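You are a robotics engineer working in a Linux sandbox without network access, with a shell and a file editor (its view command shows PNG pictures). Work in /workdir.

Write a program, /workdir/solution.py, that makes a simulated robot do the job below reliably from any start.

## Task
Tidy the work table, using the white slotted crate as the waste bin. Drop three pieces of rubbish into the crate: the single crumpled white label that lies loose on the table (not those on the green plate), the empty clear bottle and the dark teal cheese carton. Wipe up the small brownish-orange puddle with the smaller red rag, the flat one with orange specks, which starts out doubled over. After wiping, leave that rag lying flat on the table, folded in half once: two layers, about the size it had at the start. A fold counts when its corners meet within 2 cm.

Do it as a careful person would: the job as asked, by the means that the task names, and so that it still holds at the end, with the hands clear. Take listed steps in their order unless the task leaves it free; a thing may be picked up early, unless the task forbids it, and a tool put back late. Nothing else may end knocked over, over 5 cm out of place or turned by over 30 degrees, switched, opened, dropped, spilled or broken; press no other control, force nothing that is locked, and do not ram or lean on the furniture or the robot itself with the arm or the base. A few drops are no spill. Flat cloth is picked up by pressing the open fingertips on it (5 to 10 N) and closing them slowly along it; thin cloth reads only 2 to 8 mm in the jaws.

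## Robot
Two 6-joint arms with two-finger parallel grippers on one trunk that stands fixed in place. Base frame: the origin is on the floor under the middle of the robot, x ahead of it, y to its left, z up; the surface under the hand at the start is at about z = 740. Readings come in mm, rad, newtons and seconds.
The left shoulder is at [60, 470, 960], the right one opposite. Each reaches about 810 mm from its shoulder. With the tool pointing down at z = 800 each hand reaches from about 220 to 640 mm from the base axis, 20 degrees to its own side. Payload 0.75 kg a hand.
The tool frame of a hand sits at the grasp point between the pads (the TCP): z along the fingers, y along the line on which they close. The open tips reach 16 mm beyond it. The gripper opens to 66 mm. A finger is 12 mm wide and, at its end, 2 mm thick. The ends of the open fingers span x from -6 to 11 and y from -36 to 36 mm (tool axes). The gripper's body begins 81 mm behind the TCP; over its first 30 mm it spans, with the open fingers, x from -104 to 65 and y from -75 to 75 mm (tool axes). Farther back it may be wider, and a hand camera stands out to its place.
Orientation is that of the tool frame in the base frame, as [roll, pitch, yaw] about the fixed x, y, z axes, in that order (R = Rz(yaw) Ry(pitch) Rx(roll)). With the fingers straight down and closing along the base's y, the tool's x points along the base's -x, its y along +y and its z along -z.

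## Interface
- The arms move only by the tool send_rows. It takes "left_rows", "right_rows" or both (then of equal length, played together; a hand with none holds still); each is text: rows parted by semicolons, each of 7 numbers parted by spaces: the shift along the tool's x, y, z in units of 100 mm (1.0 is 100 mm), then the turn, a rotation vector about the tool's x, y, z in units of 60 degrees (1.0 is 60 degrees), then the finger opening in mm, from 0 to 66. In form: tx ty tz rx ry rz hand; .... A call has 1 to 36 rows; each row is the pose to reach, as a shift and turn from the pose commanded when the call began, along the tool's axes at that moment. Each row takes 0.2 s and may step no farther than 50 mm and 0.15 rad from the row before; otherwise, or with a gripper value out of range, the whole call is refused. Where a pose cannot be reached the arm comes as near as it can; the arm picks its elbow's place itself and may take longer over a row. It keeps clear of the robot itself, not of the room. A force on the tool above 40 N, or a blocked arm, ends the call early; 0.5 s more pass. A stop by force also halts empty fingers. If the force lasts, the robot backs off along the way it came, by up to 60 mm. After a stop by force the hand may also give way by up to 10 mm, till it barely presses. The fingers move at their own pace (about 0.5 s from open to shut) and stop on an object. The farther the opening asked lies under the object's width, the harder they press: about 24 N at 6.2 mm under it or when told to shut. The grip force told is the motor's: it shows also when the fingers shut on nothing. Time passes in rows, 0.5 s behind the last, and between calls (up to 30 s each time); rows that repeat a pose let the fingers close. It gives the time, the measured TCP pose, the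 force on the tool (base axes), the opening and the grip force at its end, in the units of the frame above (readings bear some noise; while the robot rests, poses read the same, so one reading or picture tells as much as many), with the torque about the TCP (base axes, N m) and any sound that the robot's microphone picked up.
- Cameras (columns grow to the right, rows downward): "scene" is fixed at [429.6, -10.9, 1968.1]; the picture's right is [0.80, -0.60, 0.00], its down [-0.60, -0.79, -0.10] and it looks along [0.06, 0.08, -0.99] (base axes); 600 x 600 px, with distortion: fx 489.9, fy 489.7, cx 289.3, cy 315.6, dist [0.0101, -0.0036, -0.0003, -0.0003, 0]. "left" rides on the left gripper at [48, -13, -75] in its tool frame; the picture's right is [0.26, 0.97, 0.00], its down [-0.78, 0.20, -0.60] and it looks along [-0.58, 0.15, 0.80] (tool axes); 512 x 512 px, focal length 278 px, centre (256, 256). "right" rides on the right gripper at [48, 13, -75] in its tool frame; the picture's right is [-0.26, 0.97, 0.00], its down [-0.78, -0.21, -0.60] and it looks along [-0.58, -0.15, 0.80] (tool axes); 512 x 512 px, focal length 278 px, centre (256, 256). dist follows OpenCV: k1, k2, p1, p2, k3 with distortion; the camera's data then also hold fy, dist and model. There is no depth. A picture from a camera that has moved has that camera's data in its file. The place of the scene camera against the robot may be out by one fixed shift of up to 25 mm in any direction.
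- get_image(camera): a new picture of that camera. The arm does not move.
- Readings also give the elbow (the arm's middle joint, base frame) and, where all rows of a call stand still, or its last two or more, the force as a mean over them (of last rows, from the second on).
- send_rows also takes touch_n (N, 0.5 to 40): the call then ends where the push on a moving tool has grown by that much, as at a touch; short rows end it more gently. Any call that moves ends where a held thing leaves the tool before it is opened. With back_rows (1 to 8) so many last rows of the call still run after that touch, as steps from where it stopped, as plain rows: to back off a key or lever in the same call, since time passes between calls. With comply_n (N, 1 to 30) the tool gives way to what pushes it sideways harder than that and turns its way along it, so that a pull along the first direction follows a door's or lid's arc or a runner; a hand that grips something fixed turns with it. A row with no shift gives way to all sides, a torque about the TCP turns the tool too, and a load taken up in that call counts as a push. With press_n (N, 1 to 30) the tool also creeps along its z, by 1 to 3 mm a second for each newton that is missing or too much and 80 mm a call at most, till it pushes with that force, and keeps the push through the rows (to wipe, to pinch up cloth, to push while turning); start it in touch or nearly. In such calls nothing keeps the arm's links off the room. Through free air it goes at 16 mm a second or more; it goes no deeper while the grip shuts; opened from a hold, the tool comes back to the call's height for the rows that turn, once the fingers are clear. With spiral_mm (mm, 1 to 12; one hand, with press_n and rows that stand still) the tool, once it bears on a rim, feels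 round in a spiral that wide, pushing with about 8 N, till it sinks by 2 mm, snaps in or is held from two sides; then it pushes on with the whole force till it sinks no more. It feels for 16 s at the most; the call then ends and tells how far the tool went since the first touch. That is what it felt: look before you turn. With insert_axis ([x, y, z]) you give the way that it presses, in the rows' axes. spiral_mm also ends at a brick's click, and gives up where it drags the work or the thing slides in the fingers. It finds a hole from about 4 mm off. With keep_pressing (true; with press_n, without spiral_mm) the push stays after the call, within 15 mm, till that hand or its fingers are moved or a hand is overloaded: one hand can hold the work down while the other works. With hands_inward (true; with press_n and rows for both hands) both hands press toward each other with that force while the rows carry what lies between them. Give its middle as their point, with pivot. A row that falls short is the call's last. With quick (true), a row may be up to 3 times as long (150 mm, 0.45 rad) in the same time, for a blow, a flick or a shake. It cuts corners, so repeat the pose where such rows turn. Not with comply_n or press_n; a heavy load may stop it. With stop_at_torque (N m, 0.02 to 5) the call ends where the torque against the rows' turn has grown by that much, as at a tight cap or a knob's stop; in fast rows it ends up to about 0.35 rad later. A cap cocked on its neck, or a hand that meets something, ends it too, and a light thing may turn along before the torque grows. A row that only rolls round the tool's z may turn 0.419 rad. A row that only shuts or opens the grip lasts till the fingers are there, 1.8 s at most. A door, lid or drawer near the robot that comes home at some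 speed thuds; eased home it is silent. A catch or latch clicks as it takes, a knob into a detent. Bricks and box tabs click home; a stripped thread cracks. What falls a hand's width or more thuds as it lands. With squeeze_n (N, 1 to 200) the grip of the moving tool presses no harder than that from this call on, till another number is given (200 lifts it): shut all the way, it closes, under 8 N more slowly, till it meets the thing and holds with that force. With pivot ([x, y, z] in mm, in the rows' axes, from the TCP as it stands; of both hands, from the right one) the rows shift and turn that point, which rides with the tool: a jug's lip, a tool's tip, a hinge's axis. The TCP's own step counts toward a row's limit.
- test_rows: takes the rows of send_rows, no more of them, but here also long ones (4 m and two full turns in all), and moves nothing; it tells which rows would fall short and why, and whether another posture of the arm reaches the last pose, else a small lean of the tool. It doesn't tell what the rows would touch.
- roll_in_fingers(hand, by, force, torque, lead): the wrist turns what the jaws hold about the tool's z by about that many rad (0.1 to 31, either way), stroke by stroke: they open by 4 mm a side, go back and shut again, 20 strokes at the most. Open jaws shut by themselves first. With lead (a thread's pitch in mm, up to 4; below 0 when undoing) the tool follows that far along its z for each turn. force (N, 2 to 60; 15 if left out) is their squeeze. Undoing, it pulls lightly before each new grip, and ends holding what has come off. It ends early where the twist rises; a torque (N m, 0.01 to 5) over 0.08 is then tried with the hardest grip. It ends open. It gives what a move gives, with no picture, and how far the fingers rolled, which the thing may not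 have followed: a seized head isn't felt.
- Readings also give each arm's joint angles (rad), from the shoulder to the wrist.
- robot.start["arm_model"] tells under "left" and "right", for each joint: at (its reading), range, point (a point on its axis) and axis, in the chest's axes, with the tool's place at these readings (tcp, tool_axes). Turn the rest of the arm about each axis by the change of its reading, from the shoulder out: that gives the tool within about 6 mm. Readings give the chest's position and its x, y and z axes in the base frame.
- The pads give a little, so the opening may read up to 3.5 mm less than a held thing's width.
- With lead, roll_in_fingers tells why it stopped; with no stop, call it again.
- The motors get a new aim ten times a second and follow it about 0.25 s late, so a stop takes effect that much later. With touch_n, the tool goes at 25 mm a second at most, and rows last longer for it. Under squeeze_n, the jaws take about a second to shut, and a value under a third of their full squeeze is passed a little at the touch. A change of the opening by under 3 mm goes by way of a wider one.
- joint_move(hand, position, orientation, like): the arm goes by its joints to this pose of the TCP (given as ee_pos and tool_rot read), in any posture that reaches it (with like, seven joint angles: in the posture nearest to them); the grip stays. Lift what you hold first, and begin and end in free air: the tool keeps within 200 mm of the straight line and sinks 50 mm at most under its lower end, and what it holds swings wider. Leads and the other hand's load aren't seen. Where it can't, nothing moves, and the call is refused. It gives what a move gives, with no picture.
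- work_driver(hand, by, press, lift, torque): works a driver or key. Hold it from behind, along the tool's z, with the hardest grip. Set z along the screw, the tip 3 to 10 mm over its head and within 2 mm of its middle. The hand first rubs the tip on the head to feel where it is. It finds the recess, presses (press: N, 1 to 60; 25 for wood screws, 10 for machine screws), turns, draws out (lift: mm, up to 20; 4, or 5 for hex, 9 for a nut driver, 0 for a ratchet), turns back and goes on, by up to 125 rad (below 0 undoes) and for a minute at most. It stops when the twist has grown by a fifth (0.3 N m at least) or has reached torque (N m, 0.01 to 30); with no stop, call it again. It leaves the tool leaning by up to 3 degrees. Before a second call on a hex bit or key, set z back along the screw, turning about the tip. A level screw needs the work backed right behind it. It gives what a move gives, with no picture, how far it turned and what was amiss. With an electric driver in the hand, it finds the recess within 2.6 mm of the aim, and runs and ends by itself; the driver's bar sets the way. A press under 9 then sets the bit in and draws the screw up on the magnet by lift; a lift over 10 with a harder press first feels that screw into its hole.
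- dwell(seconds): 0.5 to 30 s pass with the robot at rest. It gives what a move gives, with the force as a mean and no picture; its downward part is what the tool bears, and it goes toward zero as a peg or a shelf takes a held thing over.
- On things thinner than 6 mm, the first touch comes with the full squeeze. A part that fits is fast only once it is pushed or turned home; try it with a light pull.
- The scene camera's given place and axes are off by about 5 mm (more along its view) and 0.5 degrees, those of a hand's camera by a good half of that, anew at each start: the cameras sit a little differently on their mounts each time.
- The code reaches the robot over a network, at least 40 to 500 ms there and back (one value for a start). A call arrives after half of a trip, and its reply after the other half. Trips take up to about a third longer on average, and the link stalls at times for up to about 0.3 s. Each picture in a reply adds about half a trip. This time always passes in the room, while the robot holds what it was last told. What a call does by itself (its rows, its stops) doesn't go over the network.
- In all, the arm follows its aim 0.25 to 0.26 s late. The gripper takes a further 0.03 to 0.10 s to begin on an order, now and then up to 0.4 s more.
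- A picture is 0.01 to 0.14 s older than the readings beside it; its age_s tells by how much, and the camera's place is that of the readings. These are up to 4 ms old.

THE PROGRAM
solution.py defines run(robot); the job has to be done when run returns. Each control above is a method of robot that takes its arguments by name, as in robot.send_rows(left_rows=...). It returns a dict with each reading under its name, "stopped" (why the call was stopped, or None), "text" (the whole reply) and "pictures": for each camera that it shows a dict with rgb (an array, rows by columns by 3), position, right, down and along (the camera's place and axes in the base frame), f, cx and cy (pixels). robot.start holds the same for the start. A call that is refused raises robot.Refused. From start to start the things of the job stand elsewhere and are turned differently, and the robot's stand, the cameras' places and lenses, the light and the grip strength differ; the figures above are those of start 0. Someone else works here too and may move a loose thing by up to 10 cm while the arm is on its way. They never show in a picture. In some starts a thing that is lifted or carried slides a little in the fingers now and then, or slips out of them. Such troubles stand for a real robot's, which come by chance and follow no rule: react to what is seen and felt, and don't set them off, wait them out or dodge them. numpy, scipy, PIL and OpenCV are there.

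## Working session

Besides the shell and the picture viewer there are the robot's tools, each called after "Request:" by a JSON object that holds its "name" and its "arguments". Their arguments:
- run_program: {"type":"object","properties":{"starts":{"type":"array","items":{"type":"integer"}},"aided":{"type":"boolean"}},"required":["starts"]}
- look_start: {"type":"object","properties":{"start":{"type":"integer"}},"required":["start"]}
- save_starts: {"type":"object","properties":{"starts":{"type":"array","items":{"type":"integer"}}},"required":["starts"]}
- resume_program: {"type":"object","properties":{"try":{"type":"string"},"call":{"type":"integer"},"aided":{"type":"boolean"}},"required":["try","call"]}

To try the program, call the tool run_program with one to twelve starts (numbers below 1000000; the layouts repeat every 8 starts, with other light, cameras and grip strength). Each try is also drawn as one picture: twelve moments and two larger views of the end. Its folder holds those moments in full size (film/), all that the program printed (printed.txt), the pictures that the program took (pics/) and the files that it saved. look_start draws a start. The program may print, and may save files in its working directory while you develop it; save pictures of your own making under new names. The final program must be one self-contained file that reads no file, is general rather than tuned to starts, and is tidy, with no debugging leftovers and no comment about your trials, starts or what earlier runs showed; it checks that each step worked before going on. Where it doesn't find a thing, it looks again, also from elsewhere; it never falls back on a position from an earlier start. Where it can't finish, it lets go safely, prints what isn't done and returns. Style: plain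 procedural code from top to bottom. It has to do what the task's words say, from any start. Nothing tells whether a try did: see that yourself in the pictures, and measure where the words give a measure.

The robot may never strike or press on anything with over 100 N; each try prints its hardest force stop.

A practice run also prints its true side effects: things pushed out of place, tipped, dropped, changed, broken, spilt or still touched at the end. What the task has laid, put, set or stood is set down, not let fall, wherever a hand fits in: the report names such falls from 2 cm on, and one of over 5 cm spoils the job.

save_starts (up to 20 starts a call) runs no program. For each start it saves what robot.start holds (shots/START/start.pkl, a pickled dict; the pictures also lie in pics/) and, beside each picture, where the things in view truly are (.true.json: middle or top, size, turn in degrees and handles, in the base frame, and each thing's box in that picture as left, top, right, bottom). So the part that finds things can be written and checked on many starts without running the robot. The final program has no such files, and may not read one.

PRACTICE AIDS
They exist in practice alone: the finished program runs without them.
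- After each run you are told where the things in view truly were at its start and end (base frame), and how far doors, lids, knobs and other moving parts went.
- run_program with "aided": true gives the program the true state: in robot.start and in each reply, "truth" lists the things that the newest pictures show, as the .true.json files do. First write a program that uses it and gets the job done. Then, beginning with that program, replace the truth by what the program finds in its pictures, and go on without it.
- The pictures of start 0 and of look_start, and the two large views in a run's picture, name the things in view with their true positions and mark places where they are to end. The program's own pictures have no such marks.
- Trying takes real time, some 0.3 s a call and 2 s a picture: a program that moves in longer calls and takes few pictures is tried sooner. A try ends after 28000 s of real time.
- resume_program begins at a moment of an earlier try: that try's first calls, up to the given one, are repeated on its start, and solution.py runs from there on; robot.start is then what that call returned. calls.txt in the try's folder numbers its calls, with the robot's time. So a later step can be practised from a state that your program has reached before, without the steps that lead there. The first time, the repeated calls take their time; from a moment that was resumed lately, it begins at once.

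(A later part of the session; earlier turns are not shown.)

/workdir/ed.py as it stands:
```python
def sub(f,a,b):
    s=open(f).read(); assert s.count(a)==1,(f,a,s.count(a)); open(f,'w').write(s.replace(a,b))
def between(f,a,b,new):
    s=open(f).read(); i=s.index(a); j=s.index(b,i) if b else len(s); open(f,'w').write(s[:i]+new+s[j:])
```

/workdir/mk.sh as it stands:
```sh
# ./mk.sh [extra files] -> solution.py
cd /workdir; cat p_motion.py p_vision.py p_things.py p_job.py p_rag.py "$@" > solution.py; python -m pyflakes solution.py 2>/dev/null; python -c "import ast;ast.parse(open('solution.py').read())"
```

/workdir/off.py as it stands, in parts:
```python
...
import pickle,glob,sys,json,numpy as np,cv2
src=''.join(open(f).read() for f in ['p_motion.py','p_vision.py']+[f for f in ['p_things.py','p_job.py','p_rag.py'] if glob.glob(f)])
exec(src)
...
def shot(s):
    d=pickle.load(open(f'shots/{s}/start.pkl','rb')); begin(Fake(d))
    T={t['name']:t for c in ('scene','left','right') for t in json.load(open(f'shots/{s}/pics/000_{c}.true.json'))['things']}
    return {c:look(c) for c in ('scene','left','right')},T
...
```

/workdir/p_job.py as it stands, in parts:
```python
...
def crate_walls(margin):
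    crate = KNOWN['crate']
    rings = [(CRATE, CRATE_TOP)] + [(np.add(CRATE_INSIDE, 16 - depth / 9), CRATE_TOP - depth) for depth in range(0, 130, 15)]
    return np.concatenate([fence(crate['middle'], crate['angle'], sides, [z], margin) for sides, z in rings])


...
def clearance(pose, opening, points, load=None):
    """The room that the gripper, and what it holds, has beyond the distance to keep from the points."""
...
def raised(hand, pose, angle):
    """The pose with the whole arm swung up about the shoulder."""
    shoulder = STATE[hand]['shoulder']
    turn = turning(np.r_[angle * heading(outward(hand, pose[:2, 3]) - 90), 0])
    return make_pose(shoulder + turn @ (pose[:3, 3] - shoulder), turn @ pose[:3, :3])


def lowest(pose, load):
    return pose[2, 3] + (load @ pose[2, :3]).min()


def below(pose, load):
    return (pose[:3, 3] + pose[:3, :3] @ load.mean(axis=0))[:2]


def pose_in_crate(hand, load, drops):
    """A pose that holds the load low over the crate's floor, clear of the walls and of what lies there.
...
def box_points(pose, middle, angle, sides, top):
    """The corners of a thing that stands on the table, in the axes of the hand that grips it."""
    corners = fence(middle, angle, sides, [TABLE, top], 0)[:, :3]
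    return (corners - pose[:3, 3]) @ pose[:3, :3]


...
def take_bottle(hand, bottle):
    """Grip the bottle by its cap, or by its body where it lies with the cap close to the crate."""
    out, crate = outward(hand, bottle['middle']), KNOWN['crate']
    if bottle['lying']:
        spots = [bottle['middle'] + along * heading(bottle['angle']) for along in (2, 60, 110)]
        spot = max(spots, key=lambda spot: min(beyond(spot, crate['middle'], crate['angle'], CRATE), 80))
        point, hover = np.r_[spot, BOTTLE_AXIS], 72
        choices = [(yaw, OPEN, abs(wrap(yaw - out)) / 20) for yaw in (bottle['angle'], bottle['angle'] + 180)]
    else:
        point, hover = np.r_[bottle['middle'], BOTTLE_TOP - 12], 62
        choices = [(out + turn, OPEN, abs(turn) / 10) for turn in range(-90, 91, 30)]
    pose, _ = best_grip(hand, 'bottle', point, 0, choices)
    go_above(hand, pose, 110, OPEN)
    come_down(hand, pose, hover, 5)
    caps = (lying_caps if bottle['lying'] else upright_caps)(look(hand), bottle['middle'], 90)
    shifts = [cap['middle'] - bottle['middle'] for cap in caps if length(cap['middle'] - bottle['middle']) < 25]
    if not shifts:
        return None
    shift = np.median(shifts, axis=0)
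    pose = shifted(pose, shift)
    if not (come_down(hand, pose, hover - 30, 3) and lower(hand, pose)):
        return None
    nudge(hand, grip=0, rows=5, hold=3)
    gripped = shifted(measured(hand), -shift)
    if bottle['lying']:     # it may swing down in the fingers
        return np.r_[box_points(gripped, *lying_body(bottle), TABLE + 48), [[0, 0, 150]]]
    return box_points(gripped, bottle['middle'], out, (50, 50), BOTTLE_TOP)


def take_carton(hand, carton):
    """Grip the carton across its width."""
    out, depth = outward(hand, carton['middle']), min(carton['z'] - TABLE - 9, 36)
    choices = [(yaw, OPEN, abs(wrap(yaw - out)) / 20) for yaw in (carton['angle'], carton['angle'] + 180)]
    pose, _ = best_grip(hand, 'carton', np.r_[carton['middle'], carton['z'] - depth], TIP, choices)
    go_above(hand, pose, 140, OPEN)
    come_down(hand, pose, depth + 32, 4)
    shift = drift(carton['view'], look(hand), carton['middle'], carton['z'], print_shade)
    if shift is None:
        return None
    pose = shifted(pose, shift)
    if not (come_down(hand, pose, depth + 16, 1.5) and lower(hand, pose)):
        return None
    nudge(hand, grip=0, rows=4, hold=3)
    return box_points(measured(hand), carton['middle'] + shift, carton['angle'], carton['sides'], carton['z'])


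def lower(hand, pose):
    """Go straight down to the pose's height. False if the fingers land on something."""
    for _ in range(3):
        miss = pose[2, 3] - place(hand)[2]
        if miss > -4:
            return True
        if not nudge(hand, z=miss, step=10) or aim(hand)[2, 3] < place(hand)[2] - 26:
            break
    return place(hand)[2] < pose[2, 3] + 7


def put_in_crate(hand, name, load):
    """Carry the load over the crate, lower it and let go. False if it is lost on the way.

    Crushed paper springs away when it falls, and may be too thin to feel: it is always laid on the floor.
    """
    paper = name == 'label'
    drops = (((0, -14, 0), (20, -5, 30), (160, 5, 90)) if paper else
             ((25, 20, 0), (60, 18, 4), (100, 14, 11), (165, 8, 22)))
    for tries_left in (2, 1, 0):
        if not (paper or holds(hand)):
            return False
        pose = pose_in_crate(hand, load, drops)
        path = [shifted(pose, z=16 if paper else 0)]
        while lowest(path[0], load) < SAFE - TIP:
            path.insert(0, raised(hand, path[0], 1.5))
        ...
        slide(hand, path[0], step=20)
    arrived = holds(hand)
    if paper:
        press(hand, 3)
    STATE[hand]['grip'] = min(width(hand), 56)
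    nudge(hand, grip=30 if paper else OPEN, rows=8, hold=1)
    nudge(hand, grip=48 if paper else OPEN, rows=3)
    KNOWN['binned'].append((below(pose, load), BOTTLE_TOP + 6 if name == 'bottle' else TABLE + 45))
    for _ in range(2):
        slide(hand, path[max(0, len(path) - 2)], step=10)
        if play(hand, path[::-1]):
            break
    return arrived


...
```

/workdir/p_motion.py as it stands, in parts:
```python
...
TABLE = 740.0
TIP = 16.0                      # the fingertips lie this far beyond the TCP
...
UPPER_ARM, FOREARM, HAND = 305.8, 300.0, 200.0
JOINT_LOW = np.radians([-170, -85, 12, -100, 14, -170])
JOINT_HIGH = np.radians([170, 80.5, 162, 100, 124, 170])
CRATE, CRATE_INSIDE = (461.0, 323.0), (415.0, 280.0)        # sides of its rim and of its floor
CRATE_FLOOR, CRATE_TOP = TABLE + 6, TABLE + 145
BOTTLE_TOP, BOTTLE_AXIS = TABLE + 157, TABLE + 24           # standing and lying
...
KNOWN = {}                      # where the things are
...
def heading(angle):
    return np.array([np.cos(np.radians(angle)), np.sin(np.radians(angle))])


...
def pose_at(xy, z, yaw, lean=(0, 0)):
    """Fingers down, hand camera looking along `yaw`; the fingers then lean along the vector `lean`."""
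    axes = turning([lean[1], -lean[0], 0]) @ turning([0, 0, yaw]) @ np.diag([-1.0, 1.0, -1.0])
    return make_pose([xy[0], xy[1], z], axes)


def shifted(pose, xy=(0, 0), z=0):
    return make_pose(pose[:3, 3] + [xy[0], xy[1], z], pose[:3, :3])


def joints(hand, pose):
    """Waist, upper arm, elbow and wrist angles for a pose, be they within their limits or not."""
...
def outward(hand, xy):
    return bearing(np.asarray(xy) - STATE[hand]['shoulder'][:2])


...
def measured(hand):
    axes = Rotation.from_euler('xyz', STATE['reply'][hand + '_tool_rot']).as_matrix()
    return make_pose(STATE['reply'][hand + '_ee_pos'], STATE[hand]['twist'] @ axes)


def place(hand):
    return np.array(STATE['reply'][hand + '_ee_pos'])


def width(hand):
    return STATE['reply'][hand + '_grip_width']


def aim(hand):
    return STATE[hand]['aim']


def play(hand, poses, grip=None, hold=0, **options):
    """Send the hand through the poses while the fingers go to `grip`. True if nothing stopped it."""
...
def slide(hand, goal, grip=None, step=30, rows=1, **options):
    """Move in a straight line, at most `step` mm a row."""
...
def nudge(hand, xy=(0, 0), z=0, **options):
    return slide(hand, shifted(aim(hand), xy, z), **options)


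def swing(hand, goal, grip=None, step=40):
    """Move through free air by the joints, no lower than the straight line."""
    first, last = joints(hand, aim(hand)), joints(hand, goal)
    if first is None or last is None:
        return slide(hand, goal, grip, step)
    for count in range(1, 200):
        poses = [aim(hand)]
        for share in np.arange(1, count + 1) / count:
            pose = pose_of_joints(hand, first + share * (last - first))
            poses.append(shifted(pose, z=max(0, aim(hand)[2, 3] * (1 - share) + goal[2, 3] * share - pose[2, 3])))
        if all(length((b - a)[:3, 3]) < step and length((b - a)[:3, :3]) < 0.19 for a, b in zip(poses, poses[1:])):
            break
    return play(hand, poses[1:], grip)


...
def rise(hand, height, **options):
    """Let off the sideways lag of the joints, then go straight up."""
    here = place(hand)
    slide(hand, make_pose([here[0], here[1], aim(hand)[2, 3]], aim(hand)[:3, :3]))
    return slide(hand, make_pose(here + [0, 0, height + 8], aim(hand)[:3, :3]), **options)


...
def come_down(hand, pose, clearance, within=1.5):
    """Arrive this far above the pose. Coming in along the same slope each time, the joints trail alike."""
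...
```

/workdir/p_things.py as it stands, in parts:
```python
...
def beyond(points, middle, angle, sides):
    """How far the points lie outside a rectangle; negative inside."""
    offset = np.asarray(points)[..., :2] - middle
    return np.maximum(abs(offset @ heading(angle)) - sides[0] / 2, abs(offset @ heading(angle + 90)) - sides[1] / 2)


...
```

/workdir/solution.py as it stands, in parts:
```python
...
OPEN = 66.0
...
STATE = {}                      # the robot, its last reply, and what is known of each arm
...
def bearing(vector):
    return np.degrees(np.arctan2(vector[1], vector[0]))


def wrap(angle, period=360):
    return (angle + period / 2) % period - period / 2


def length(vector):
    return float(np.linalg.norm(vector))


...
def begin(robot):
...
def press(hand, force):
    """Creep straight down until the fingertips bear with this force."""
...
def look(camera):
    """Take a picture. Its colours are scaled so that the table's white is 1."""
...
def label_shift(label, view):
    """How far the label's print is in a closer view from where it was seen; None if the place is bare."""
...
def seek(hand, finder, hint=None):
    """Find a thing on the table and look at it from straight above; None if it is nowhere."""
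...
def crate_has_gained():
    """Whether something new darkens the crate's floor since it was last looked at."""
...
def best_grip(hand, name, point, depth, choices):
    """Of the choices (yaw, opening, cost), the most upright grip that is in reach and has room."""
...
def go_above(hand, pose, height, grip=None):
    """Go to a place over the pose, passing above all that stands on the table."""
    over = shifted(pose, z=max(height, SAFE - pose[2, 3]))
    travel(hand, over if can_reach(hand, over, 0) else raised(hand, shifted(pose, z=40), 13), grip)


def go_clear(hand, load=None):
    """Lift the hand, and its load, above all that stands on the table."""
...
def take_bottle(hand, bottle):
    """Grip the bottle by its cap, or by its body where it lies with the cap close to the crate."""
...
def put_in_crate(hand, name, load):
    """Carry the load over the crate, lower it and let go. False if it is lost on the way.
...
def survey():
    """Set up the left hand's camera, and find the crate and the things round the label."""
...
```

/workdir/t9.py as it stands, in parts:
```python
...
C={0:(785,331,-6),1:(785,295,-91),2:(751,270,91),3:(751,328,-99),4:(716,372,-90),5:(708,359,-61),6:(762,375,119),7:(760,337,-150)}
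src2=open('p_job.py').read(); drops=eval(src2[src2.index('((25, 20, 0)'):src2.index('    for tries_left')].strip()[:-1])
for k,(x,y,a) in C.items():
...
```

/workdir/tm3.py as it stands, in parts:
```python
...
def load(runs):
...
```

```bash
cd /workdir && python3 - <<'E'
from ed import *
sub('p_motion.py','JOINT_LOW = np.radians([-170, -85, 12, -100, 14, -170])','JOINT_LOW = np.radians([-170, -85, 20, -100, 14, -170])')
sub('p_motion.py','''    if first is None or last is None:
        return slide(hand, goal, grip, step)
''','')
sub('p_job.py','''    for _ in range(2):
        slide(hand, path[max(0, len(path) - 2)], step=10)
        if play(hand, path[::-1]):
            break
    return arrived
''','''    for _ in range(3):
        back = [pose for pose in path[::-1] if pose[2, 3] > aim(hand)[2, 3]] or path[:1]
        if slide(hand, back[0], step=10) and play(hand, back):
            break
    return arrived
''')
sub('p_job.py','''(((0, -14, 0), (20, -5, 30), (160, 5, 90)) if paper else''','''(((0, -28, 0), (40, -10, 120), (160, 5, 200)) if paper else''')
sub('p_job.py','''def take_carton(hand, carton):
    """Grip the carton across its width."""''','''def take_carton(hand, carton):
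    """Grip the carton across its width, which only just fits between the fingers."""''')
sub('p_job.py','''    pose = shifted(pose, shift)
    if not (come_down(hand, pose, depth + 16, 1.5) and lower(hand, pose)):
        return None
    nudge(hand, grip=0, rows=4, hold=3)
    return box_points(measured(hand), carton['middle'] + shift, carton['angle'], carton['sides'], carton['z'])
''','''    pose = shifted(pose, shift - 4.5 * heading(out))        # the soft arm slips outwards as it goes down
    for aside in (0, 3, -3):
        if come_down(hand, shifted(pose, aside * pose[:2, 1]), depth + 16, 1.5) and lower(hand, pose):
            nudge(hand, grip=0, rows=4, hold=3)
            return box_points(measured(hand), carton['middle'] + shift, carton['angle'], carton['sides'], carton['z'])
        rise(hand, 20, step=10)
    return None
''')
sub('p_job.py','''        if not nudge(hand, z=miss, step=10) or aim(hand)[2, 3] < place(hand)[2] - 26:''','''        if not nudge(hand, z=miss, step=8) or aim(hand)[2, 3] < place(hand)[2] - 26:''')
E
cat t9.py
```

```text
from off import *
import time
C={0:(785,331,-6),1:(785,295,-91),2:(751,270,91),3:(751,328,-99),4:(716,372,-90),5:(708,359,-61),6:(762,375,119),7:(760,337,-150)}
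src2=open('p_job.py').read(); drops=eval(src2[src2.index('((25, 20, 0)'):src2.index('    for tries_left')].strip()[:-1])
for k,(x,y,a) in C.items():
    shot(0); KNOWN['crate']={'middle':np.array([x,y],float),'angle':a+90}; out=[]; t=time.process_time()
    P=pose_at([400,200],885,-30); Q=pose_at([320,100],765,-90)
    for n,load,d in(('L',np.array([[x,y,z] for x in (-12, 12) for y in (-10, 10) for z in (0, TIP)]),((0,-14,0),(20,-5,30),(160,5,90))),('B',box_points(P,P[:2,3],0,(50,50),BOTTLE_TOP),drops),('C',box_points(Q,Q[:2,3],90,(122,58),775),drops)):
        p=pose_in_crate('left',load,d); cr=KNOWN['crate']
        m=-beyond(p[:3,3]+load@p[:3,:3].T,cr['middle'],cr['angle'],CRATE_INSIDE).max()
        out.append('%s h%3d lean%2d bend%2d foot%3d apart%s'%(n,lowest(p,load)-CRATE_FLOOR+.5,np.degrees(np.arccos(-p[2,2]))+.5,np.degrees(joints('left',p)[2]),m,[int(-cv2.pointPolygonTest(cv2.convexHull(np.float32(p[:3,3]+load@p[:3,:3].T)[:,:2].copy()),o.tolist(),True)) for o,_ in KNOWN['binned']]))
        out[-1]+=' room%d'%min(clearance(raised('left',p,u),50,crate_walls(0),load) for u in(0,3,6,10))
        KNOWN['binned'].append((below(p,load),BOTTLE_TOP+6 if n=='B' else TABLE+45))
    print(k,' | '.join(out),'cpu %.1f'%(time.process_time()-t))
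```

```bash
cd /workdir && cat > t9.py <<'E'
from off import *
import time,re
C={0:(785,331,-6),1:(785,295,-91),2:(751,270,91),3:(751,328,-99),4:(716,372,-90),5:(708,359,-61),6:(762,375,119),7:(760,337,-150)}
src2=open('p_job.py').read(); e=src2[src2.index('    drops = ')+12:src2.index('    for tries_left')].strip()
D=[eval(e,{'paper':p}) for p in(1,0)]
for k,(x,y,a) in C.items():
  for err in map(float,sys.argv[1:]):
    shot(0); true=np.array([x,y],float); KNOWN['crate']={'middle':true+err*heading(outward('left',true)),'angle':a+90}; out=[]; t=time.process_time()
    P=pose_at([400,200],885,-30); Q=pose_at([320,100],765,-90)
    for n,load,d in(('L',np.array([[x,y,z] for x in (-12, 12) for y in (-10, 10) for z in (0, TIP)]),D[0]),('B',box_points(P,P[:2,3],0,(50,50),BOTTLE_TOP),D[1]),('C',box_points(Q,Q[:2,3],90,(122,58),775),D[1])):
        try: p=pose_in_crate('left',load,d)
        except Trouble: out.append(n+' NONE'); continue
        cr=KNOWN['crate']; seen=cr['middle']; cr['middle']=true
        m=-beyond(p[:3,3]+load@p[:3,:3].T,cr['middle'],cr['angle'],CRATE_INSIDE).max()
        out.append('%s h%3d l%2d b%2d f%3d a%s'%(n,lowest(p,load)-CRATE_FLOOR+.5,np.degrees(np.arccos(-p[2,2]))+.5,np.degrees(joints('left',p)[2]),m,','.join(str(int(-cv2.pointPolygonTest(cv2.convexHull(np.float32(p[:3,3]+load@p[:3,:3].T)[:,:2].copy()),o.tolist(),True))) for o,_ in KNOWN['binned'])))
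        out[-1]+=' r%d'%min(clearance(raised('left',p,u),50,crate_walls(0),load) for u in(0,3,6,10)); cr['middle']=seen
        KNOWN['binned'].append((below(p,load),BOTTLE_TOP+6 if n=='B' else TABLE+45))
    print(k,int(err),' | '.join(out))
E
python3 t9.py 0 16 28
```

```text
0 0 L h  0 l39 b29 f105 a r-1 | B h 25 l36 b32 f 49 a98 r33 | C h100 l39 b33 f 39 a36,171 r25
0 16 L h  0 l39 b29 f105 a r-1 | B h 25 l39 b31 f 65 a63 r26 | C h100 l48 b36 f 39 a161,69 r18
0 28 L h  0 l39 b42 f 85 a r-15 | B h 60 l45 b32 f 45 a63 r31 | C h100 l51 b33 f 38 a154,69 r15
1 0 L h  0 l36 b42 f102 a r17 | B h 25 l18 b30 f 37 a69 r22 | C h100 l48 b34 f 31 a24,126 r19
1 16 L h  0 l36 b41 f106 a r17 | B h 60 l27 b35 f 30 a63 r15 | C h100 l42 b33 f 34 a23,117 r23
1 28 L h  0 l42 b34 f109 a r21 | B h 25 l27 b37 f 44 a52 r27 | C h100 l42 b36 f 36 a18,98 r24
2 0 L h  0 l30 b40 f120 a r22 | B h 25 l 3 b31 f 38 a64 r26 | C h100 l24 b35 f 28 a49,77 r27
2 16 L h  0 l36 b41 f125 a r26 | B h 60 l12 b34 f 42 a47 r36 | C h100 l27 b32 f 24 a49,77 r25
2 28 L h  0 l42 b43 f122 a r27 | B h 60 l15 b33 f 46 a43 r40 | C h100 l36 b33 f 21 a43,75 r30
3 0 L h  0 l 6 b36 f 87 a r28 | B h 25 l21 b32 f 45 a58 r36 | C h100 l45 b36 f 34 a64,99 r21
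3 16 L h  0 l21 b37 f105 a r40 | B h 25 l 9 b34 f 48 a59 r38 | C h165 l54 b31 f 49 a58,88 r59
3 28 L h  0 l33 b42 f105 a r40 | B h 60 l18 b31 f 45 a54 r37 | C h100 l18 b35 f 34 a22,101 r24
4 0 L h  0 l 0 b37 f102 a r36 | B h 25 l21 b35 f 48 a57 r38 | C h165 l42 b32 f 43 a67,73 r60
4 16 L h  0 l 3 b35 f118 a r45 | B h 25 l 0 b33 f 37 a58 r19 | C h100 l39 b35 f 40 a55,85 r35
4 28 L h  0 l 6 b34 f122 a r47 | B h 25 l33 b34 f 68 a57 r39 | C h100 l12 b31 f 36 a32,93 r31
5 0 L h  0 l 6 b37 f115 a r23 | B h 25 l24 b30 f 70 a66 r43 | C h100 l12 b36 f 33 a26,125 r26
5 16 L h  0 l18 b39 f105 a r19 | B h 60 l 0 b36 f 62 a58 r35 | C h100 l33 b34 f 52 a64,97 r32
5 28 L h  0 l33 b39 f 80 a r14 | B h 25 l 3 b36 f 75 a81 r46 | C h100 l36 b32 f 61 a60,95 r29
6 0 L h  0 l42 b43 f 94 a r22 | B h 25 l 6 b31 f 56 a68 r35 | C h100 l45 b34 f 34 a81,96 r22
6 16 L h  0 l39 b42 f100 a r20 | B h 25 l 6 b35 f 49 a68 r29 | C h100 l45 b32 f 43 a68,97 r21
6 28 L h  0 l45 b43 f 93 a r20 | B h 25 l 9 b34 f 56 a61 r35 | C h100 l51 b35 f 53 a68,97 r16
7 0 L h  0 l36 b41 f109 a r12 | B h 25 l 6 b32 f 41 a58 r24 | C h100 l42 b31 f 44 a73,99 r24
7 16 L h  0 l48 b36 f 80 a r24 | B h 25 l12 b36 f 52 a67 r35 | C h165 l48 b30 f 58 a62,81 r61
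7 28 L h  0 l36 b30 f 87 a r18 | B h 25 l30 b31 f 57 a56 r39 | C h100 l42 b36 f  9 a29,117 r24
```

```bash
cd /workdir && cat > x_lab2.py <<'E'


def lab(): return TR.get('crumpled label')
def take_label(hand, label):
    choices = []
    for turn in np.arange(0, 360, 10):
        yaw = label['angle'] + turn
        span = np.ptp(label['outline'] @ heading(yaw + 90))
        choices.append((yaw, np.clip(span + 12, 44, OPEN), WEIGHT * abs(wrap(turn, 180))))
    pose, opening = best_grip(hand, 'label', np.r_[label['middle'], TABLE], TIP, choices)
    go_above(hand, pose, 120, OPEN)
    come_down(hand, pose, 55, 5)
    shift = label_shift(label, look(hand))
    if shift is None:
        return None
    nudge(hand, grip=opening, z=30)
    if not come_down(hand, shifted(pose, shift), 24, 2.5):
        return None
    press(hand, 5)
    if place(hand)[2] > pose[2, 3] + 14:
        return None
    A=aim(hand)[:3,:3]; y=A[:2,1]/length(A[:2,1]); F=np.array([y,[y[1],-y[0]]]).T; c0=np.array(lab()['centre'][:2]); C=np.array(lab()['own_corners'])
    out='LAB %s dir %d lean %d roll %d open %d:'%(MODE,(bearing(y)-bearing(C[2]-C[1]))%180,np.degrees(np.arcsin(A[2,0])),np.degrees(np.arcsin(A[2,1])),opening)
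    for goal in (40,27,14,0.4):
        for _ in range(4):
            rows=max(1,int((STATE[hand]['grip']-goal)/3.1))
            if nudge(hand,grip=goal,rows=rows,hold=2 if goal<1 else 0): break
            STATE[hand]['grip']=width(hand); out+=' !'
        t=lab(); C=np.array(t['own_corners'])
        out+=' |w%.1f %s r%d t%d f%.2f'%(width(hand),np.int32(((t['centre'][:2]-c0)@F).clip(-99,99)),(bearing(y)-bearing(C[2]-C[1]+C[3]-C[0]))%180,min(99,t['top_z']-740),t['lies_open'])
    NOTE.append(out+' g%.0f'%STATE['reply']['left_grip_force'])
    return np.array([[x, y, z] for x in (-12, 12) for y in (-10, 10) for z in (0, TIP)])
def _run(robot):
    global MODE,WEIGHT
    begin(robot); survey(); h='left'
    MODE='A' if int(abs(robot.start['left_ee_pos'][0])*10)%2 else 'B'; WEIGHT=0.5 if MODE=='A' else 0.2
    if MODE=='A':
        b=KNOWN['bottle']; load=take_bottle(h,b); go_clear(h,load); put_in_crate(h,'bottle',load); KNOWN['bottle']=None; crate_has_gained()
    thing=None
    for _ in range(3):
        thing=seek(h,find_label,thing)
        if thing is None: NOTE.append('LAB gone'); return
        load=take_label(h,thing); go_clear(h,load)
        if load is None: continue
        look(h); up=lab()['centre'][2]>800
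        NOTE.append('LAB lifted %s w%.1f g%.0f'%(up,width(h),STATE['reply']['left_grip_force']))
        if not up: continue
        put_in_crate(h,'label',load); g=crate_has_gained()
        NOTE.append('LAB end %s off %d gained %s'%(lab()['centre'],length(lab()['centre'][:2]-KNOWN['binned'][-1][0]),g)); return
E
./mk.sh dbg.py x_lab2.py; python3 -c "import ast;ast.parse(open('/workdir/solution.py').read())"
```

```text
(no output)
```

Request:
{"name": "run_program", "arguments": {"starts": [48,49,50,51,52,53,54,55,56,57,58,59], "aided": true}}

```text
start 48: the program ran to its end; ended at 155 s after 76 calls; force stops 0; side effects: none; picture: runs/034_start48/film.png
truly, at the start (base frame, mm): crumpled label middle [360.0, 200.0, 742.0], its own corners [[342.0, 220.0, 740.0], [338.0, 183.0, 742.0], [378.0, 180.0, 742.0], [382.0, 216.0, 740.0]], 100% lying open; slotted crate middle [785.0, 331.0, 812.0], turned -6.0 degrees; empty bottle middle [432.0, 248.0, 817.0], turned -44.0 degrees; cheese carton middle [320.0, 100.0, 757.0], turned -90.0 degrees; small rag middle [380.0, -20.0, 742.0], its own corners [[278.0, -24.0, 740.0], [300.0, -20.0, 743.0], [465.0, -64.0, 744.0], [446.0, -92.0, 740.0]], 69% lying open; white work table top [587.0, -84.0, 740.0], turned -90.0 degrees; bottle cap middle [432.0, 248.0, 888.0], turned -44.0 degrees; paper label middle [542.0, -142.0, 751.0], its own corners [[557.0, -165.0, 745.0], [565.0, -126.0, 748.0], [528.0, -120.0, 762.0], [518.0, -157.0, 753.0]], 100% lying open; paper label middle [526.0, -175.0, 750.0], its own corners [[505.0, -192.0, 756.0], [510.0, -153.0, 756.0], [548.0, -157.0, 746.0], [543.0, -197.0, 745.0]], 100% lying open; paper label middle [540.0, -152.0, 751.0], its own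 corners [[516.0, -141.0, 761.0], [552.0, -126.0, 752.0], [566.0, -163.0, 746.0], [528.0, -177.0, 749.0]], 100% lying open; glue cap middle [461.0, -271.0, 753.0], turned -57.0 degrees; bottle cap middle [690.0, -64.0, 888.0], turned -94.0 degrees; paper label middle [581.0, -115.0, 750.0], its own corners [[608.0, -107.0, 750.0], [573.0, -89.0, 759.0], [554.0, -123.0, 751.0], [589.0, -141.0, 743.0]], 100% lying open; paper label middle [537.0, -206.0, 748.0], its own corners [[516.0, -188.0, 753.0], [520.0, -228.0, 753.0], [559.0, -224.0, 746.0], [554.0, -184.0, 743.0]], 100% lying open; paper label middle [565.0, -163.0, 745.0], its own corners [[575.0, -189.0, 744.0], [591.0, -152.0, 744.0], [554.0, -137.0, 749.0], [539.0, -174.0, 748.0]], 100% lying open; paper label middle [585.0, -125.0, 749.0], its own corners [[605.0, -106.0, 751.0], [604.0, -145.0, 744.0], [564.0, -144.0, 746.0], [566.0, -105.0, 754.0]], 100% lying open
truly, at the end (base frame, mm): crumpled label middle [723.0, 271.0, 765.0], its own corners [[735.0, 267.0, 745.0], [716.0, 263.0, 745.0], [718.0, 263.0, 785.0], [736.0, 270.0, 785.0]], 15% lying open; slotted crate middle [773.0, 330.0, 812.0], turned -8.0 degrees; empty bottle middle [727.0, 391.0, 769.0], turned -103.0 degrees; cheese carton middle [320.0, 100.0, 757.0], turned -90.0 degrees; small rag middle [380.0, -20.0, 742.0], its own corners [[278.0, -24.0, 740.0], [300.0, -20.0, 743.0], [465.0, -64.0, 744.0], [446.0, -92.0, 740.0]], 69% lying open; white work table top [587.0, -84.0, 740.0], turned -90.0 degrees; large rag middle [320.0, -520.0, 751.0], its own corners [[279.0, -423.0, 740.0], [336.0, -616.0, 740.0], [389.0, -596.0, 740.0], [337.0, -421.0, 740.0]], 43% lying open; bottle cap middle [658.0, 406.0, 769.0], turned -103.0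 degrees; paper strip middle [551.0, -431.0, 740.0], its own corners [[562.0, -424.0, 741.0], [522.0, -434.0, 740.0], [524.0, -441.0, 740.0], [578.0, -431.0, 741.0]], 100% lying open; glue cap middle [461.0, -271.0, 753.0], turned -57.0 degrees; bottle cap middle [769.0, -1.0, 888.0], turned 25.0 degrees; bottle cap middle [822.0, 15.0, 888.0], turned -102.0 degrees
TRUE [ 21.  -8.  13. -31.] = [23. 34.] top 751 open 0.69 calls 77 cpu 17

start 49: the program ran to its end; ended at 129 s after 76 calls; force stops 0; side effects: none; picture: runs/034_start49/film.png
truly, at the start (base frame, mm): crumpled label middle [360.0, 250.0, 742.0], its own corners [[342.0, 270.0, 740.0], [338.0, 234.0, 742.0], [378.0, 230.0, 742.0], [382.0, 266.0, 740.0]], 100% lying open; slotted crate middle [785.0, 295.0, 812.0], turned -91.0 degrees; empty bottle middle [426.0, 203.0, 817.0], turned -29.0 degrees; cheese carton middle [320.0, 150.0, 757.0], turned -90.0 degrees; small rag middle [380.0, 30.0, 742.0], its own corners [[278.0, 26.0, 740.0], [300.0, 30.0, 743.0], [465.0, -14.0, 744.0], [446.0, -42.0, 740.0]], 69% lying open; white work table top [588.0, -33.0, 740.0], turned -90.0 degrees; bottle cap middle [426.0, 203.0, 888.0], turned -29.0 degrees; glue cap middle [461.0, -221.0, 753.0], turned -56.0 degrees; paper label middle [526.0, -125.0, 750.0], its own corners [[505.0, -142.0, 756.0], [510.0, -102.0, 756.0], [548.0, -107.0, 746.0], [543.0, -147.0, 745.0]], 100% lying open; paper label middle [540.0, -101.0, 751.0], its own corners [[516.0, -91.0, 761.0], [552.0, -76.0, 752.0], [566.0, -112.0, 746.0], [528.0, -127.0, 749.0]], 100% lying open; paper label middle [542.0, -91.0, 751.0], its own corners [[557.0, -115.0, 745.0], [565.0, -76.0, 748.0], [528.0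, -69.0, 762.0], [518.0, -107.0, 753.0]], 100% lying open; paper label middle [537.0, -156.0, 748.0], its own corners [[516.0, -138.0, 753.0], [520.0, -178.0, 753.0], [559.0, -173.0, 746.0], [554.0, -134.0, 743.0]], 100% lying open; paper label middle [545.0, -168.0, 748.0], its own corners [[521.0, -154.0, 751.0], [531.0, -192.0, 753.0], [569.0, -183.0, 746.0], [559.0, -144.0, 745.0]], 100% lying open
truly, at the end (base frame, mm): slotted crate middle [784.0, 295.0, 812.0], turned -91.0 degrees; empty bottle middle [659.0, 317.0, 769.0], turned -107.0 degrees; cheese carton middle [320.0, 150.0, 757.0], turned -90.0 degrees; small rag middle [380.0, 30.0, 742.0], its own corners [[278.0, 26.0, 740.0], [300.0, 30.0, 743.0], [465.0, -14.0, 744.0], [446.0, -42.0, 740.0]], 69% lying open; white work table top [588.0, -33.0, 740.0], turned -90.0 degrees; bottle cap middle [591.0, 338.0, 769.0], turned -107.0 degrees; large rag middle [320.0, -470.0, 751.0], its own corners [[279.0, -373.0, 740.0], [336.0, -566.0, 740.0], [389.0, -545.0, 740.0], [337.0, -370.0, 740.0]], 43% lying open; bottle cap middle [769.0, 50.0, 888.0], turned 25.0 degrees; bottle cap middle [822.0, 65.0, 888.0], turned -102.0 degrees; bottle cap middle [690.0, -14.0, 888.0], turned -94.0 degrees; drink bottle middle [769.0, 50.0, 817.0], turned 25.0 degrees; paper strip middle [551.0, -381.0, 740.0], its own corners [[562.0, -374.0, 741.0], [522.0, -384.0, 740.0], [524.0, -390.0, 740.0], [578.0, -381.0, 741.0]], 100% lying open; bottle cap middle [779.0, -5.0, 888.0], turned 80.0 degrees; drink bottle middle [822.0, 65.0, 817.0], turned -102.0 degrees; labelled bottle middle [690.0, -14.0, 817.0], turned -94.0 degrees; bottle cap middle [883.0, 54.0, 888.0], turned 9.0 degrees
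TRUE [ 21.  -8.  13. -31.] = [23. 34.] top 751 open 0.69 calls 77 cpu 16

start 50: the program ran to its end; ended at 125 s after 80 calls; force stops 0; side effects: none; picture: runs/034_start50/film.png
truly, at the start (base frame, mm): crumpled label middle [360.0, 250.0, 742.0], its own corners [[342.0, 270.0, 740.0], [338.0, 234.0, 742.0], [378.0, 230.0, 742.0], [382.0, 266.0, 740.0]], 100% lying open; slotted crate middle [751.0, 270.0, 812.0], turned 91.0 degrees; empty bottle middle [428.0, 197.0, 817.0], turned -171.0 degrees; cheese carton middle [320.0, 150.0, 757.0], turned -90.0 degrees; small rag middle [380.0, 30.0, 742.0], its own corners [[278.0, 26.0, 740.0], [300.0, 30.0, 743.0], [465.0, -14.0, 744.0], [446.0, -42.0, 740.0]], 69% lying open; white work table top [588.0, -33.0, 740.0], turned -90.0 degrees; bottle cap middle [428.0, 197.0, 888.0], turned -171.0 degrees; paper label middle [526.0, -125.0, 750.0], its own corners [[505.0, -142.0, 756.0], [510.0, -102.0, 756.0], [548.0, -107.0, 746.0], [543.0, -147.0, 745.0]], 100% lying open; paper label middle [542.0, -91.0, 751.0], its own corners [[557.0, -115.0, 745.0], [565.0, -76.0, 748.0], [528.0, -69.0, 762.0], [518.0, -107.0, 753.0]], 100% lying open; paper label middle [540.0, -101.0, 751.0], its own corners [[516.0, -91.0, 761.0], [552.0, -76.0, 752.0], [566.0, -112.0, 746.0], [528.0, -127.0, 749.0]], 100% lying open; glue cap middle [461.0, -221.0, 753.0], turned -56.0 degrees; paper label middle [537.0, -156.0, 748.0], its own corners [[516.0, -138.0, 753.0], [520.0, -178.0, 753.0], [559.0, -173.0, 746.0], [554.0, -134.0, 743.0]], 100% lying open; paper label middle [581.0, -65.0, 750.0], its own corners [[608.0, -57.0, 750.0], [573.0, -39.0, 759.0], [554.0, -73.0, 751.0], [589.0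, -91.0, 743.0]], 100% lying open; paper label middle [565.0, -113.0, 745.0], its own corners [[575.0, -139.0, 744.0], [591.0, -102.0, 744.0], [554.0, -87.0, 749.0], [539.0, -124.0, 748.0]], 100% lying open; paper label middle [554.0, -143.0, 745.0], its own corners [[566.0, -169.0, 744.0], [529.0, -155.0, 750.0], [543.0, -117.0, 746.0], [580.0, -132.0, 743.0]], 100% lying open; paper label middle [545.0, -168.0, 748.0], its own corners [[521.0, -154.0, 751.0], [531.0, -192.0, 753.0], [569.0, -183.0, 746.0], [559.0, -144.0, 745.0]], 100% lying open
truly, at the end (base frame, mm): crumpled label middle [636.0, 188.0, 748.0], its own corners [[621.0, 197.0, 749.0], [628.0, 185.0, 745.0], [648.0, 193.0, 747.0], [630.0, 179.0, 755.0]], 35% lying open; slotted crate middle [751.0, 270.0, 812.0], turned 91.0 degrees; empty bottle middle [608.0, 263.0, 769.0], turned 149.0 degrees; cheese carton middle [320.0, 150.0, 757.0], turned -90.0 degrees; small rag middle [380.0, 30.0, 742.0], its own corners [[278.0, 26.0, 740.0], [300.0, 30.0, 743.0], [465.0, -14.0, 744.0], [446.0, -42.0, 740.0]], 69% lying open; white work table top [588.0, -33.0, 740.0], turned -90.0 degrees; large rag middle [320.0, -470.0, 751.0], its own corners [[279.0, -373.0, 740.0], [336.0, -566.0, 740.0], [389.0, -545.0, 740.0], [337.0, -370.0, 740.0]], 43% lying open; bottle cap middle [572.0, 202.0, 769.0], turned 149.0 degrees; bottle cap middle [769.0, 50.0, 888.0], turned 25.0 degrees; bottle cap middle [690.0, -14.0, 888.0], turned -94.0 degrees; bottle cap middle [822.0, 65.0, 888.0], turned -102.0 degrees; drink bottle middle [769.0, 50.0, 817.0], turned 25.0 degrees; bottle cap middle [779.0, -5.0, 888.0], turned 80.0 degrees; labelled bottle middle [690.0, -14.0, 817.0], turned -94.0 degrees; drink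 bottle middle [822.0, 65.0, 817.0], turned -102.0 degrees; bottle cap middle [883.0, 54.0, 888.0], turned 9.0 degrees
TRUE [ 21.  -8.  13. -31.] = [23. 34.] top 751 open 0.69 calls 81 cpu 15

start 51: the program ran to its end; ended at 152 s after 87 calls; force stops 0; side effects: spoilt label on the floor; picture: runs/034_start51/film.png
truly, at the start (base frame, mm): crumpled label middle [360.0, 200.0, 742.0], its own corners [[342.0, 220.0, 740.0], [338.0, 183.0, 742.0], [378.0, 180.0, 742.0], [382.0, 216.0, 740.0]], 100% lying open; slotted crate middle [751.0, 328.0, 812.0], turned -99.0 degrees; empty bottle middle [443.0, 228.0, 817.0], turned -32.0 degrees; cheese carton middle [320.0, 100.0, 757.0], turned -90.0 degrees; small rag middle [380.0, -20.0, 742.0], its own corners [[278.0, -24.0, 740.0], [300.0, -20.0, 743.0], [465.0, -64.0, 744.0], [446.0, -92.0, 740.0]], 69% lying open; white work table top [587.0, -84.0, 740.0], turned -90.0 degrees; bottle cap middle [443.0, 228.0, 888.0], turned -32.0 degrees; paper label middle [542.0, -142.0, 751.0], its own corners [[557.0, -165.0, 745.0], [565.0, -126.0, 748.0], [528.0, -120.0, 762.0], [518.0, -157.0, 753.0]], 100% lying open; paper label middle [526.0, -175.0, 750.0], its own corners [[505.0, -192.0, 756.0], [510.0, -153.0, 756.0], [548.0, -157.0, 746.0], [543.0, -197.0, 745.0]], 100% lying open; paper label middle [540.0, -152.0, 751.0], its own corners [[516.0, -141.0, 761.0], [552.0, -126.0, 752.0], [566.0, -163.0, 746.0], [528.0, -177.0, 749.0]], 100% lying open; glue cap middle [461.0, -271.0, 753.0], turned -57.0 degrees; paper label middle [537.0, -206.0, 748.0], its own corners [[516.0, -188.0, 753.0], [520.0, -228.0, 753.0], [559.0, -224.0, 746.0], [554.0, -184.0, 743.0]], 100%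 lying open; paper label middle [581.0, -115.0, 750.0], its own corners [[608.0, -107.0, 750.0], [573.0, -89.0, 759.0], [554.0, -123.0, 751.0], [589.0, -141.0, 743.0]], 100% lying open; bottle cap middle [690.0, -64.0, 888.0], turned -94.0 degrees; paper label middle [585.0, -125.0, 749.0], its own corners [[605.0, -106.0, 751.0], [604.0, -145.0, 744.0], [564.0, -144.0, 746.0], [566.0, -105.0, 754.0]], 100% lying open; paper label middle [567.0, -169.0, 746.0], its own corners [[545.0, -187.0, 746.0], [585.0, -191.0, 744.0], [589.0, -151.0, 745.0], [549.0, -148.0, 749.0]], 100% lying open
truly, at the end (base frame, mm): slotted crate middle [751.0, 328.0, 812.0], turned -99.0 degrees; empty bottle middle [660.0, 402.0, 822.0], turned -5.0 degrees; cheese carton middle [320.0, 100.0, 757.0], turned -90.0 degrees; small rag middle [380.0, -20.0, 742.0], its own corners [[278.0, -24.0, 740.0], [300.0, -20.0, 743.0], [465.0, -64.0, 744.0], [446.0, -92.0, 740.0]], 69% lying open; white work table top [587.0, -84.0, 740.0], turned -90.0 degrees; large rag middle [320.0, -520.0, 751.0], its own corners [[279.0, -423.0, 740.0], [336.0, -616.0, 740.0], [389.0, -596.0, 740.0], [337.0, -421.0, 740.0]], 43% lying open; bottle cap middle [660.0, 402.0, 893.0], turned -5.0 degrees; paper strip middle [551.0, -431.0, 740.0], its own corners [[562.0, -424.0, 741.0], [522.0, -434.0, 740.0], [524.0, -441.0, 740.0], [578.0, -431.0, 741.0]], 100% lying open; glue cap middle [461.0, -271.0, 753.0], turned -57.0 degrees
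TRUE [ 21.  -8.  13. -31.] = [23. 34.] top 751 open 0.69 calls 88 cpu 14

start 52: the program ran to its end; ended at 99 s after 59 calls; force stops 0; side effects: none; picture: runs/034_start52/film.png
truly, at the start (base frame, mm): crumpled label middle [360.0, 350.0, 742.0], its own corners [[342.0, 370.0, 740.0], [338.0, 334.0, 742.0], [378.0, 330.0, 742.0], [382.0, 366.0, 740.0]], 100% lying open; slotted crate middle [716.0, 372.0, 812.0], turned -90.0 degrees; empty bottle middle [411.0, 251.0, 817.0], turned 167.0 degrees; cheese carton middle [320.0, 250.0, 757.0], turned -90.0 degrees; small rag middle [380.0, 130.0, 742.0], its own corners [[278.0, 126.0, 740.0], [300.0, 130.0, 743.0], [465.0, 86.0, 744.0], [446.0, 58.0, 740.0]], 69% lying open; white work table top [588.0, 67.0, 740.0], turned -90.0 degrees; bottle cap middle [411.0, 251.0, 888.0], turned 167.0 degrees; large rag middle [320.0, -370.0, 751.0], its own corners [[279.0, -273.0, 740.0], [336.0, -466.0, 740.0], [389.0, -445.0, 740.0], [337.0, -270.0, 740.0]], 43% lying open; paper strip middle [551.0, -281.0, 740.0], its own corners [[562.0, -274.0, 741.0], [522.0, -284.0, 740.0], [524.0, -290.0, 740.0], [578.0, -281.0, 741.0]], 100% lying open; label sheet middle [701.0, -394.0, 741.0], its own corners [[560.0, -267.0, 740.0], [530.0, -475.0, 740.0], [840.0, -520.0, 746.0], [870.0, -313.0, 751.0]], 100% lying open; paper strip middle [706.0, -343.0, 741.0], its own corners [[593.0, -338.0, 741.0], [593.0, -341.0, 741.0], [815.0, -360.0, 744.0], [767.0, -340.0, 741.0]], 100% lying open
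truly, at the end (base frame, mm): crumpled label middle [654.0, 374.0, 750.0], its own corners [[670.0, 391.0, 751.0], [642.0, 377.0, 747.0], [634.0, 376.0, 751.0], [659.0, 354.0, 745.0]], 54% lying open; slotted crate middle [715.0, 368.0, 812.0], turned -90.0 degrees; empty bottle middle [411.0, 251.0, 817.0], turned 167.0 degrees; cheese carton middle [320.0, 250.0, 757.0], turned -90.0 degrees; small rag middle [380.0, 130.0, 742.0], its own corners [[278.0, 126.0, 740.0], [300.0, 130.0, 743.0], [465.0, 86.0, 744.0], [446.0, 58.0, 740.0]], 69% lying open; white work table top [588.0, 67.0, 740.0], turned -90.0 degrees; bottle cap middle [411.0, 251.0, 888.0], turned 167.0 degrees; large rag middle [320.0, -370.0, 751.0], its own corners [[279.0, -273.0, 740.0], [336.0, -466.0, 740.0], [389.0, -445.0, 740.0], [337.0, -270.0, 740.0]], 43% lying open; bottle cap middle [769.0, 150.0, 888.0], turned 25.0 degrees; bottle cap middle [822.0, 165.0, 888.0], turned -102.0 degrees; bottle cap middle [690.0, 86.0, 888.0], turned -94.0 degrees; drink bottle middle [769.0, 150.0, 817.0], turned 25.0 degrees; bottle cap middle [779.0, 95.0, 888.0], turned 80.0 degrees; drink bottle middle [822.0, 165.0, 817.0], turned -102.0 degrees; labelled bottle middle [690.0, 86.0, 817.0], turned -94.0 degrees; bottle cap middle [883.0, 154.0, 888.0], turned 9.0 degrees
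TRUE [ 21.  -8.  13. -31.] = [23. 34.] top 751 open 0.69 calls 60 cpu 10

start 53: the program ran to its end; ended at 104 s after 59 calls; force stops 0; side effects: none; picture: runs/034_start53/film.png
truly, at the start (base frame, mm): crumpled label middle [360.0, 200.0, 742.0], its own corners [[342.0, 220.0, 740.0], [338.0, 183.0, 742.0], [378.0, 180.0, 742.0], [382.0, 216.0, 740.0]], 100% lying open; slotted crate middle [708.0, 359.0, 812.0], turned -61.0 degrees; empty bottle middle [521.0, 8.0, 817.0], turned 78.0 degrees; cheese carton middle [320.0, 100.0, 757.0], turned -90.0 degrees; small rag middle [380.0, -20.0, 742.0], its own corners [[278.0, -24.0, 740.0], [300.0, -20.0, 743.0], [465.0, -64.0, 744.0], [446.0, -92.0, 740.0]], 69% lying open; white work table top [587.0, -84.0, 740.0], turned -90.0 degrees; bottle cap middle [521.0, 8.0, 888.0], turned 78.0 degrees; paper label middle [526.0, -175.0, 750.0], its own corners [[505.0, -192.0, 756.0], [510.0, -153.0, 756.0], [548.0, -157.0, 746.0], [543.0, -197.0, 745.0]], 100% lying open; glue cap middle [461.0, -271.0, 753.0], turned -57.0 degrees; paper label middle [542.0, -142.0, 751.0], its own corners [[557.0, -165.0, 745.0], [565.0, -126.0, 748.0], [528.0, -120.0, 762.0], [518.0, -157.0, 753.0]], 100% lying open; paper label middle [540.0, -152.0, 751.0], its own corners [[516.0, -141.0, 761.0], [552.0, -126.0, 752.0], [566.0, -163.0, 746.0], [528.0, -177.0, 749.0]], 100% lying open; paper label middle [537.0, -206.0, 748.0], its own corners [[516.0, -188.0, 753.0], [520.0, -228.0, 753.0], [559.0, -224.0, 746.0], [554.0, -184.0, 743.0]], 100% lying open; paper label middle [581.0, -115.0, 750.0], its own corners [[608.0, -107.0, 750.0], [573.0, -89.0, 759.0], [554.0, -123.0, 751.0], [589.0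, -141.0, 743.0]], 100% lying open; paper label middle [565.0, -163.0, 745.0], its own corners [[575.0, -189.0, 744.0], [591.0, -152.0, 744.0], [554.0, -137.0, 749.0], [539.0, -174.0, 748.0]], 100% lying open; paper label middle [545.0, -219.0, 748.0], its own corners [[521.0, -204.0, 751.0], [531.0, -243.0, 753.0], [569.0, -233.0, 746.0], [559.0, -194.0, 745.0]], 100% lying open; paper label middle [554.0, -193.0, 745.0], its own corners [[566.0, -219.0, 744.0], [529.0, -205.0, 750.0], [543.0, -168.0, 746.0], [580.0, -182.0, 743.0]], 100% lying open
truly, at the end (base frame, mm): slotted crate middle [710.0, 364.0, 812.0], turned -61.0 degrees; empty bottle middle [521.0, 8.0, 817.0], turned 78.0 degrees; cheese carton middle [320.0, 100.0, 757.0], turned -90.0 degrees; small rag middle [380.0, -20.0, 742.0], its own corners [[278.0, -24.0, 740.0], [300.0, -20.0, 743.0], [465.0, -64.0, 744.0], [446.0, -92.0, 740.0]], 69% lying open; white work table top [587.0, -84.0, 740.0], turned -90.0 degrees; large rag middle [320.0, -520.0, 751.0], its own corners [[279.0, -423.0, 740.0], [336.0, -616.0, 740.0], [389.0, -596.0, 740.0], [337.0, -421.0, 740.0]], 43% lying open; paper strip middle [551.0, -431.0, 740.0], its own corners [[562.0, -424.0, 741.0], [522.0, -434.0, 740.0], [524.0, -441.0, 740.0], [578.0, -431.0, 741.0]], 100% lying open; bottle cap middle [521.0, 8.0, 888.0], turned 78.0 degrees; glue cap middle [461.0, -271.0, 753.0], turned -57.0 degrees; bottle cap middle [769.0, -1.0, 888.0], turned 25.0 degrees
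TRUE [ 21.  -8.  13. -31.] = [23. 34.] top 751 open 0.69 calls 60 cpu 10

start 54: the program ran to its end; ended at 130 s after 76 calls; force stops 0; side effects: spoilt label on the floor; picture: runs/034_start54/film.png
truly, at the start (base frame, mm): crumpled label middle [360.0, 250.0, 742.0], its own corners [[342.0, 270.0, 740.0], [338.0, 234.0, 742.0], [378.0, 230.0, 742.0], [382.0, 266.0, 740.0]], 100% lying open; slotted crate middle [762.0, 375.0, 812.0], turned 119.0 degrees; empty bottle middle [436.0, 212.0, 817.0], turned 24.0 degrees; cheese carton middle [320.0, 150.0, 757.0], turned -90.0 degrees; small rag middle [380.0, 30.0, 742.0], its own corners [[278.0, 26.0, 740.0], [300.0, 30.0, 743.0], [465.0, -14.0, 744.0], [446.0, -42.0, 740.0]], 69% lying open; white work table top [588.0, -33.0, 740.0], turned -90.0 degrees; bottle cap middle [436.0, 212.0, 888.0], turned 24.0 degrees; glue cap middle [461.0, -221.0, 753.0], turned -56.0 degrees; paper label middle [526.0, -125.0, 750.0], its own corners [[505.0, -142.0, 756.0], [510.0, -102.0, 756.0], [548.0, -107.0, 746.0], [543.0, -147.0, 745.0]], 100% lying open; paper label middle [542.0, -91.0, 751.0], its own corners [[557.0, -115.0, 745.0], [565.0, -76.0, 748.0], [528.0, -69.0, 762.0], [518.0, -107.0, 753.0]], 100% lying open; paper label middle [540.0, -101.0, 751.0], its own corners [[516.0, -91.0, 761.0], [552.0, -76.0, 752.0], [566.0, -112.0, 746.0], [528.0, -127.0, 749.0]], 100% lying open; paper label middle [537.0, -156.0, 748.0], its own corners [[516.0, -138.0, 753.0], [520.0, -178.0, 753.0], [559.0, -173.0, 746.0], [554.0, -134.0, 743.0]], 100% lying open; paper label middle [545.0, -168.0, 748.0], its own corners [[521.0, -154.0, 751.0], [531.0, -192.0, 753.0], [569.0, -183.0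, 746.0], [559.0, -144.0, 745.0]], 100% lying open; paper label middle [554.0, -143.0, 745.0], its own corners [[566.0, -169.0, 744.0], [529.0, -155.0, 750.0], [543.0, -117.0, 746.0], [580.0, -132.0, 743.0]], 100% lying open; paper label middle [565.0, -113.0, 745.0], its own corners [[575.0, -139.0, 744.0], [591.0, -102.0, 744.0], [554.0, -87.0, 749.0], [539.0, -124.0, 748.0]], 100% lying open; paper label middle [581.0, -65.0, 750.0], its own corners [[608.0, -57.0, 750.0], [573.0, -39.0, 759.0], [554.0, -73.0, 751.0], [589.0, -91.0, 743.0]], 100% lying open
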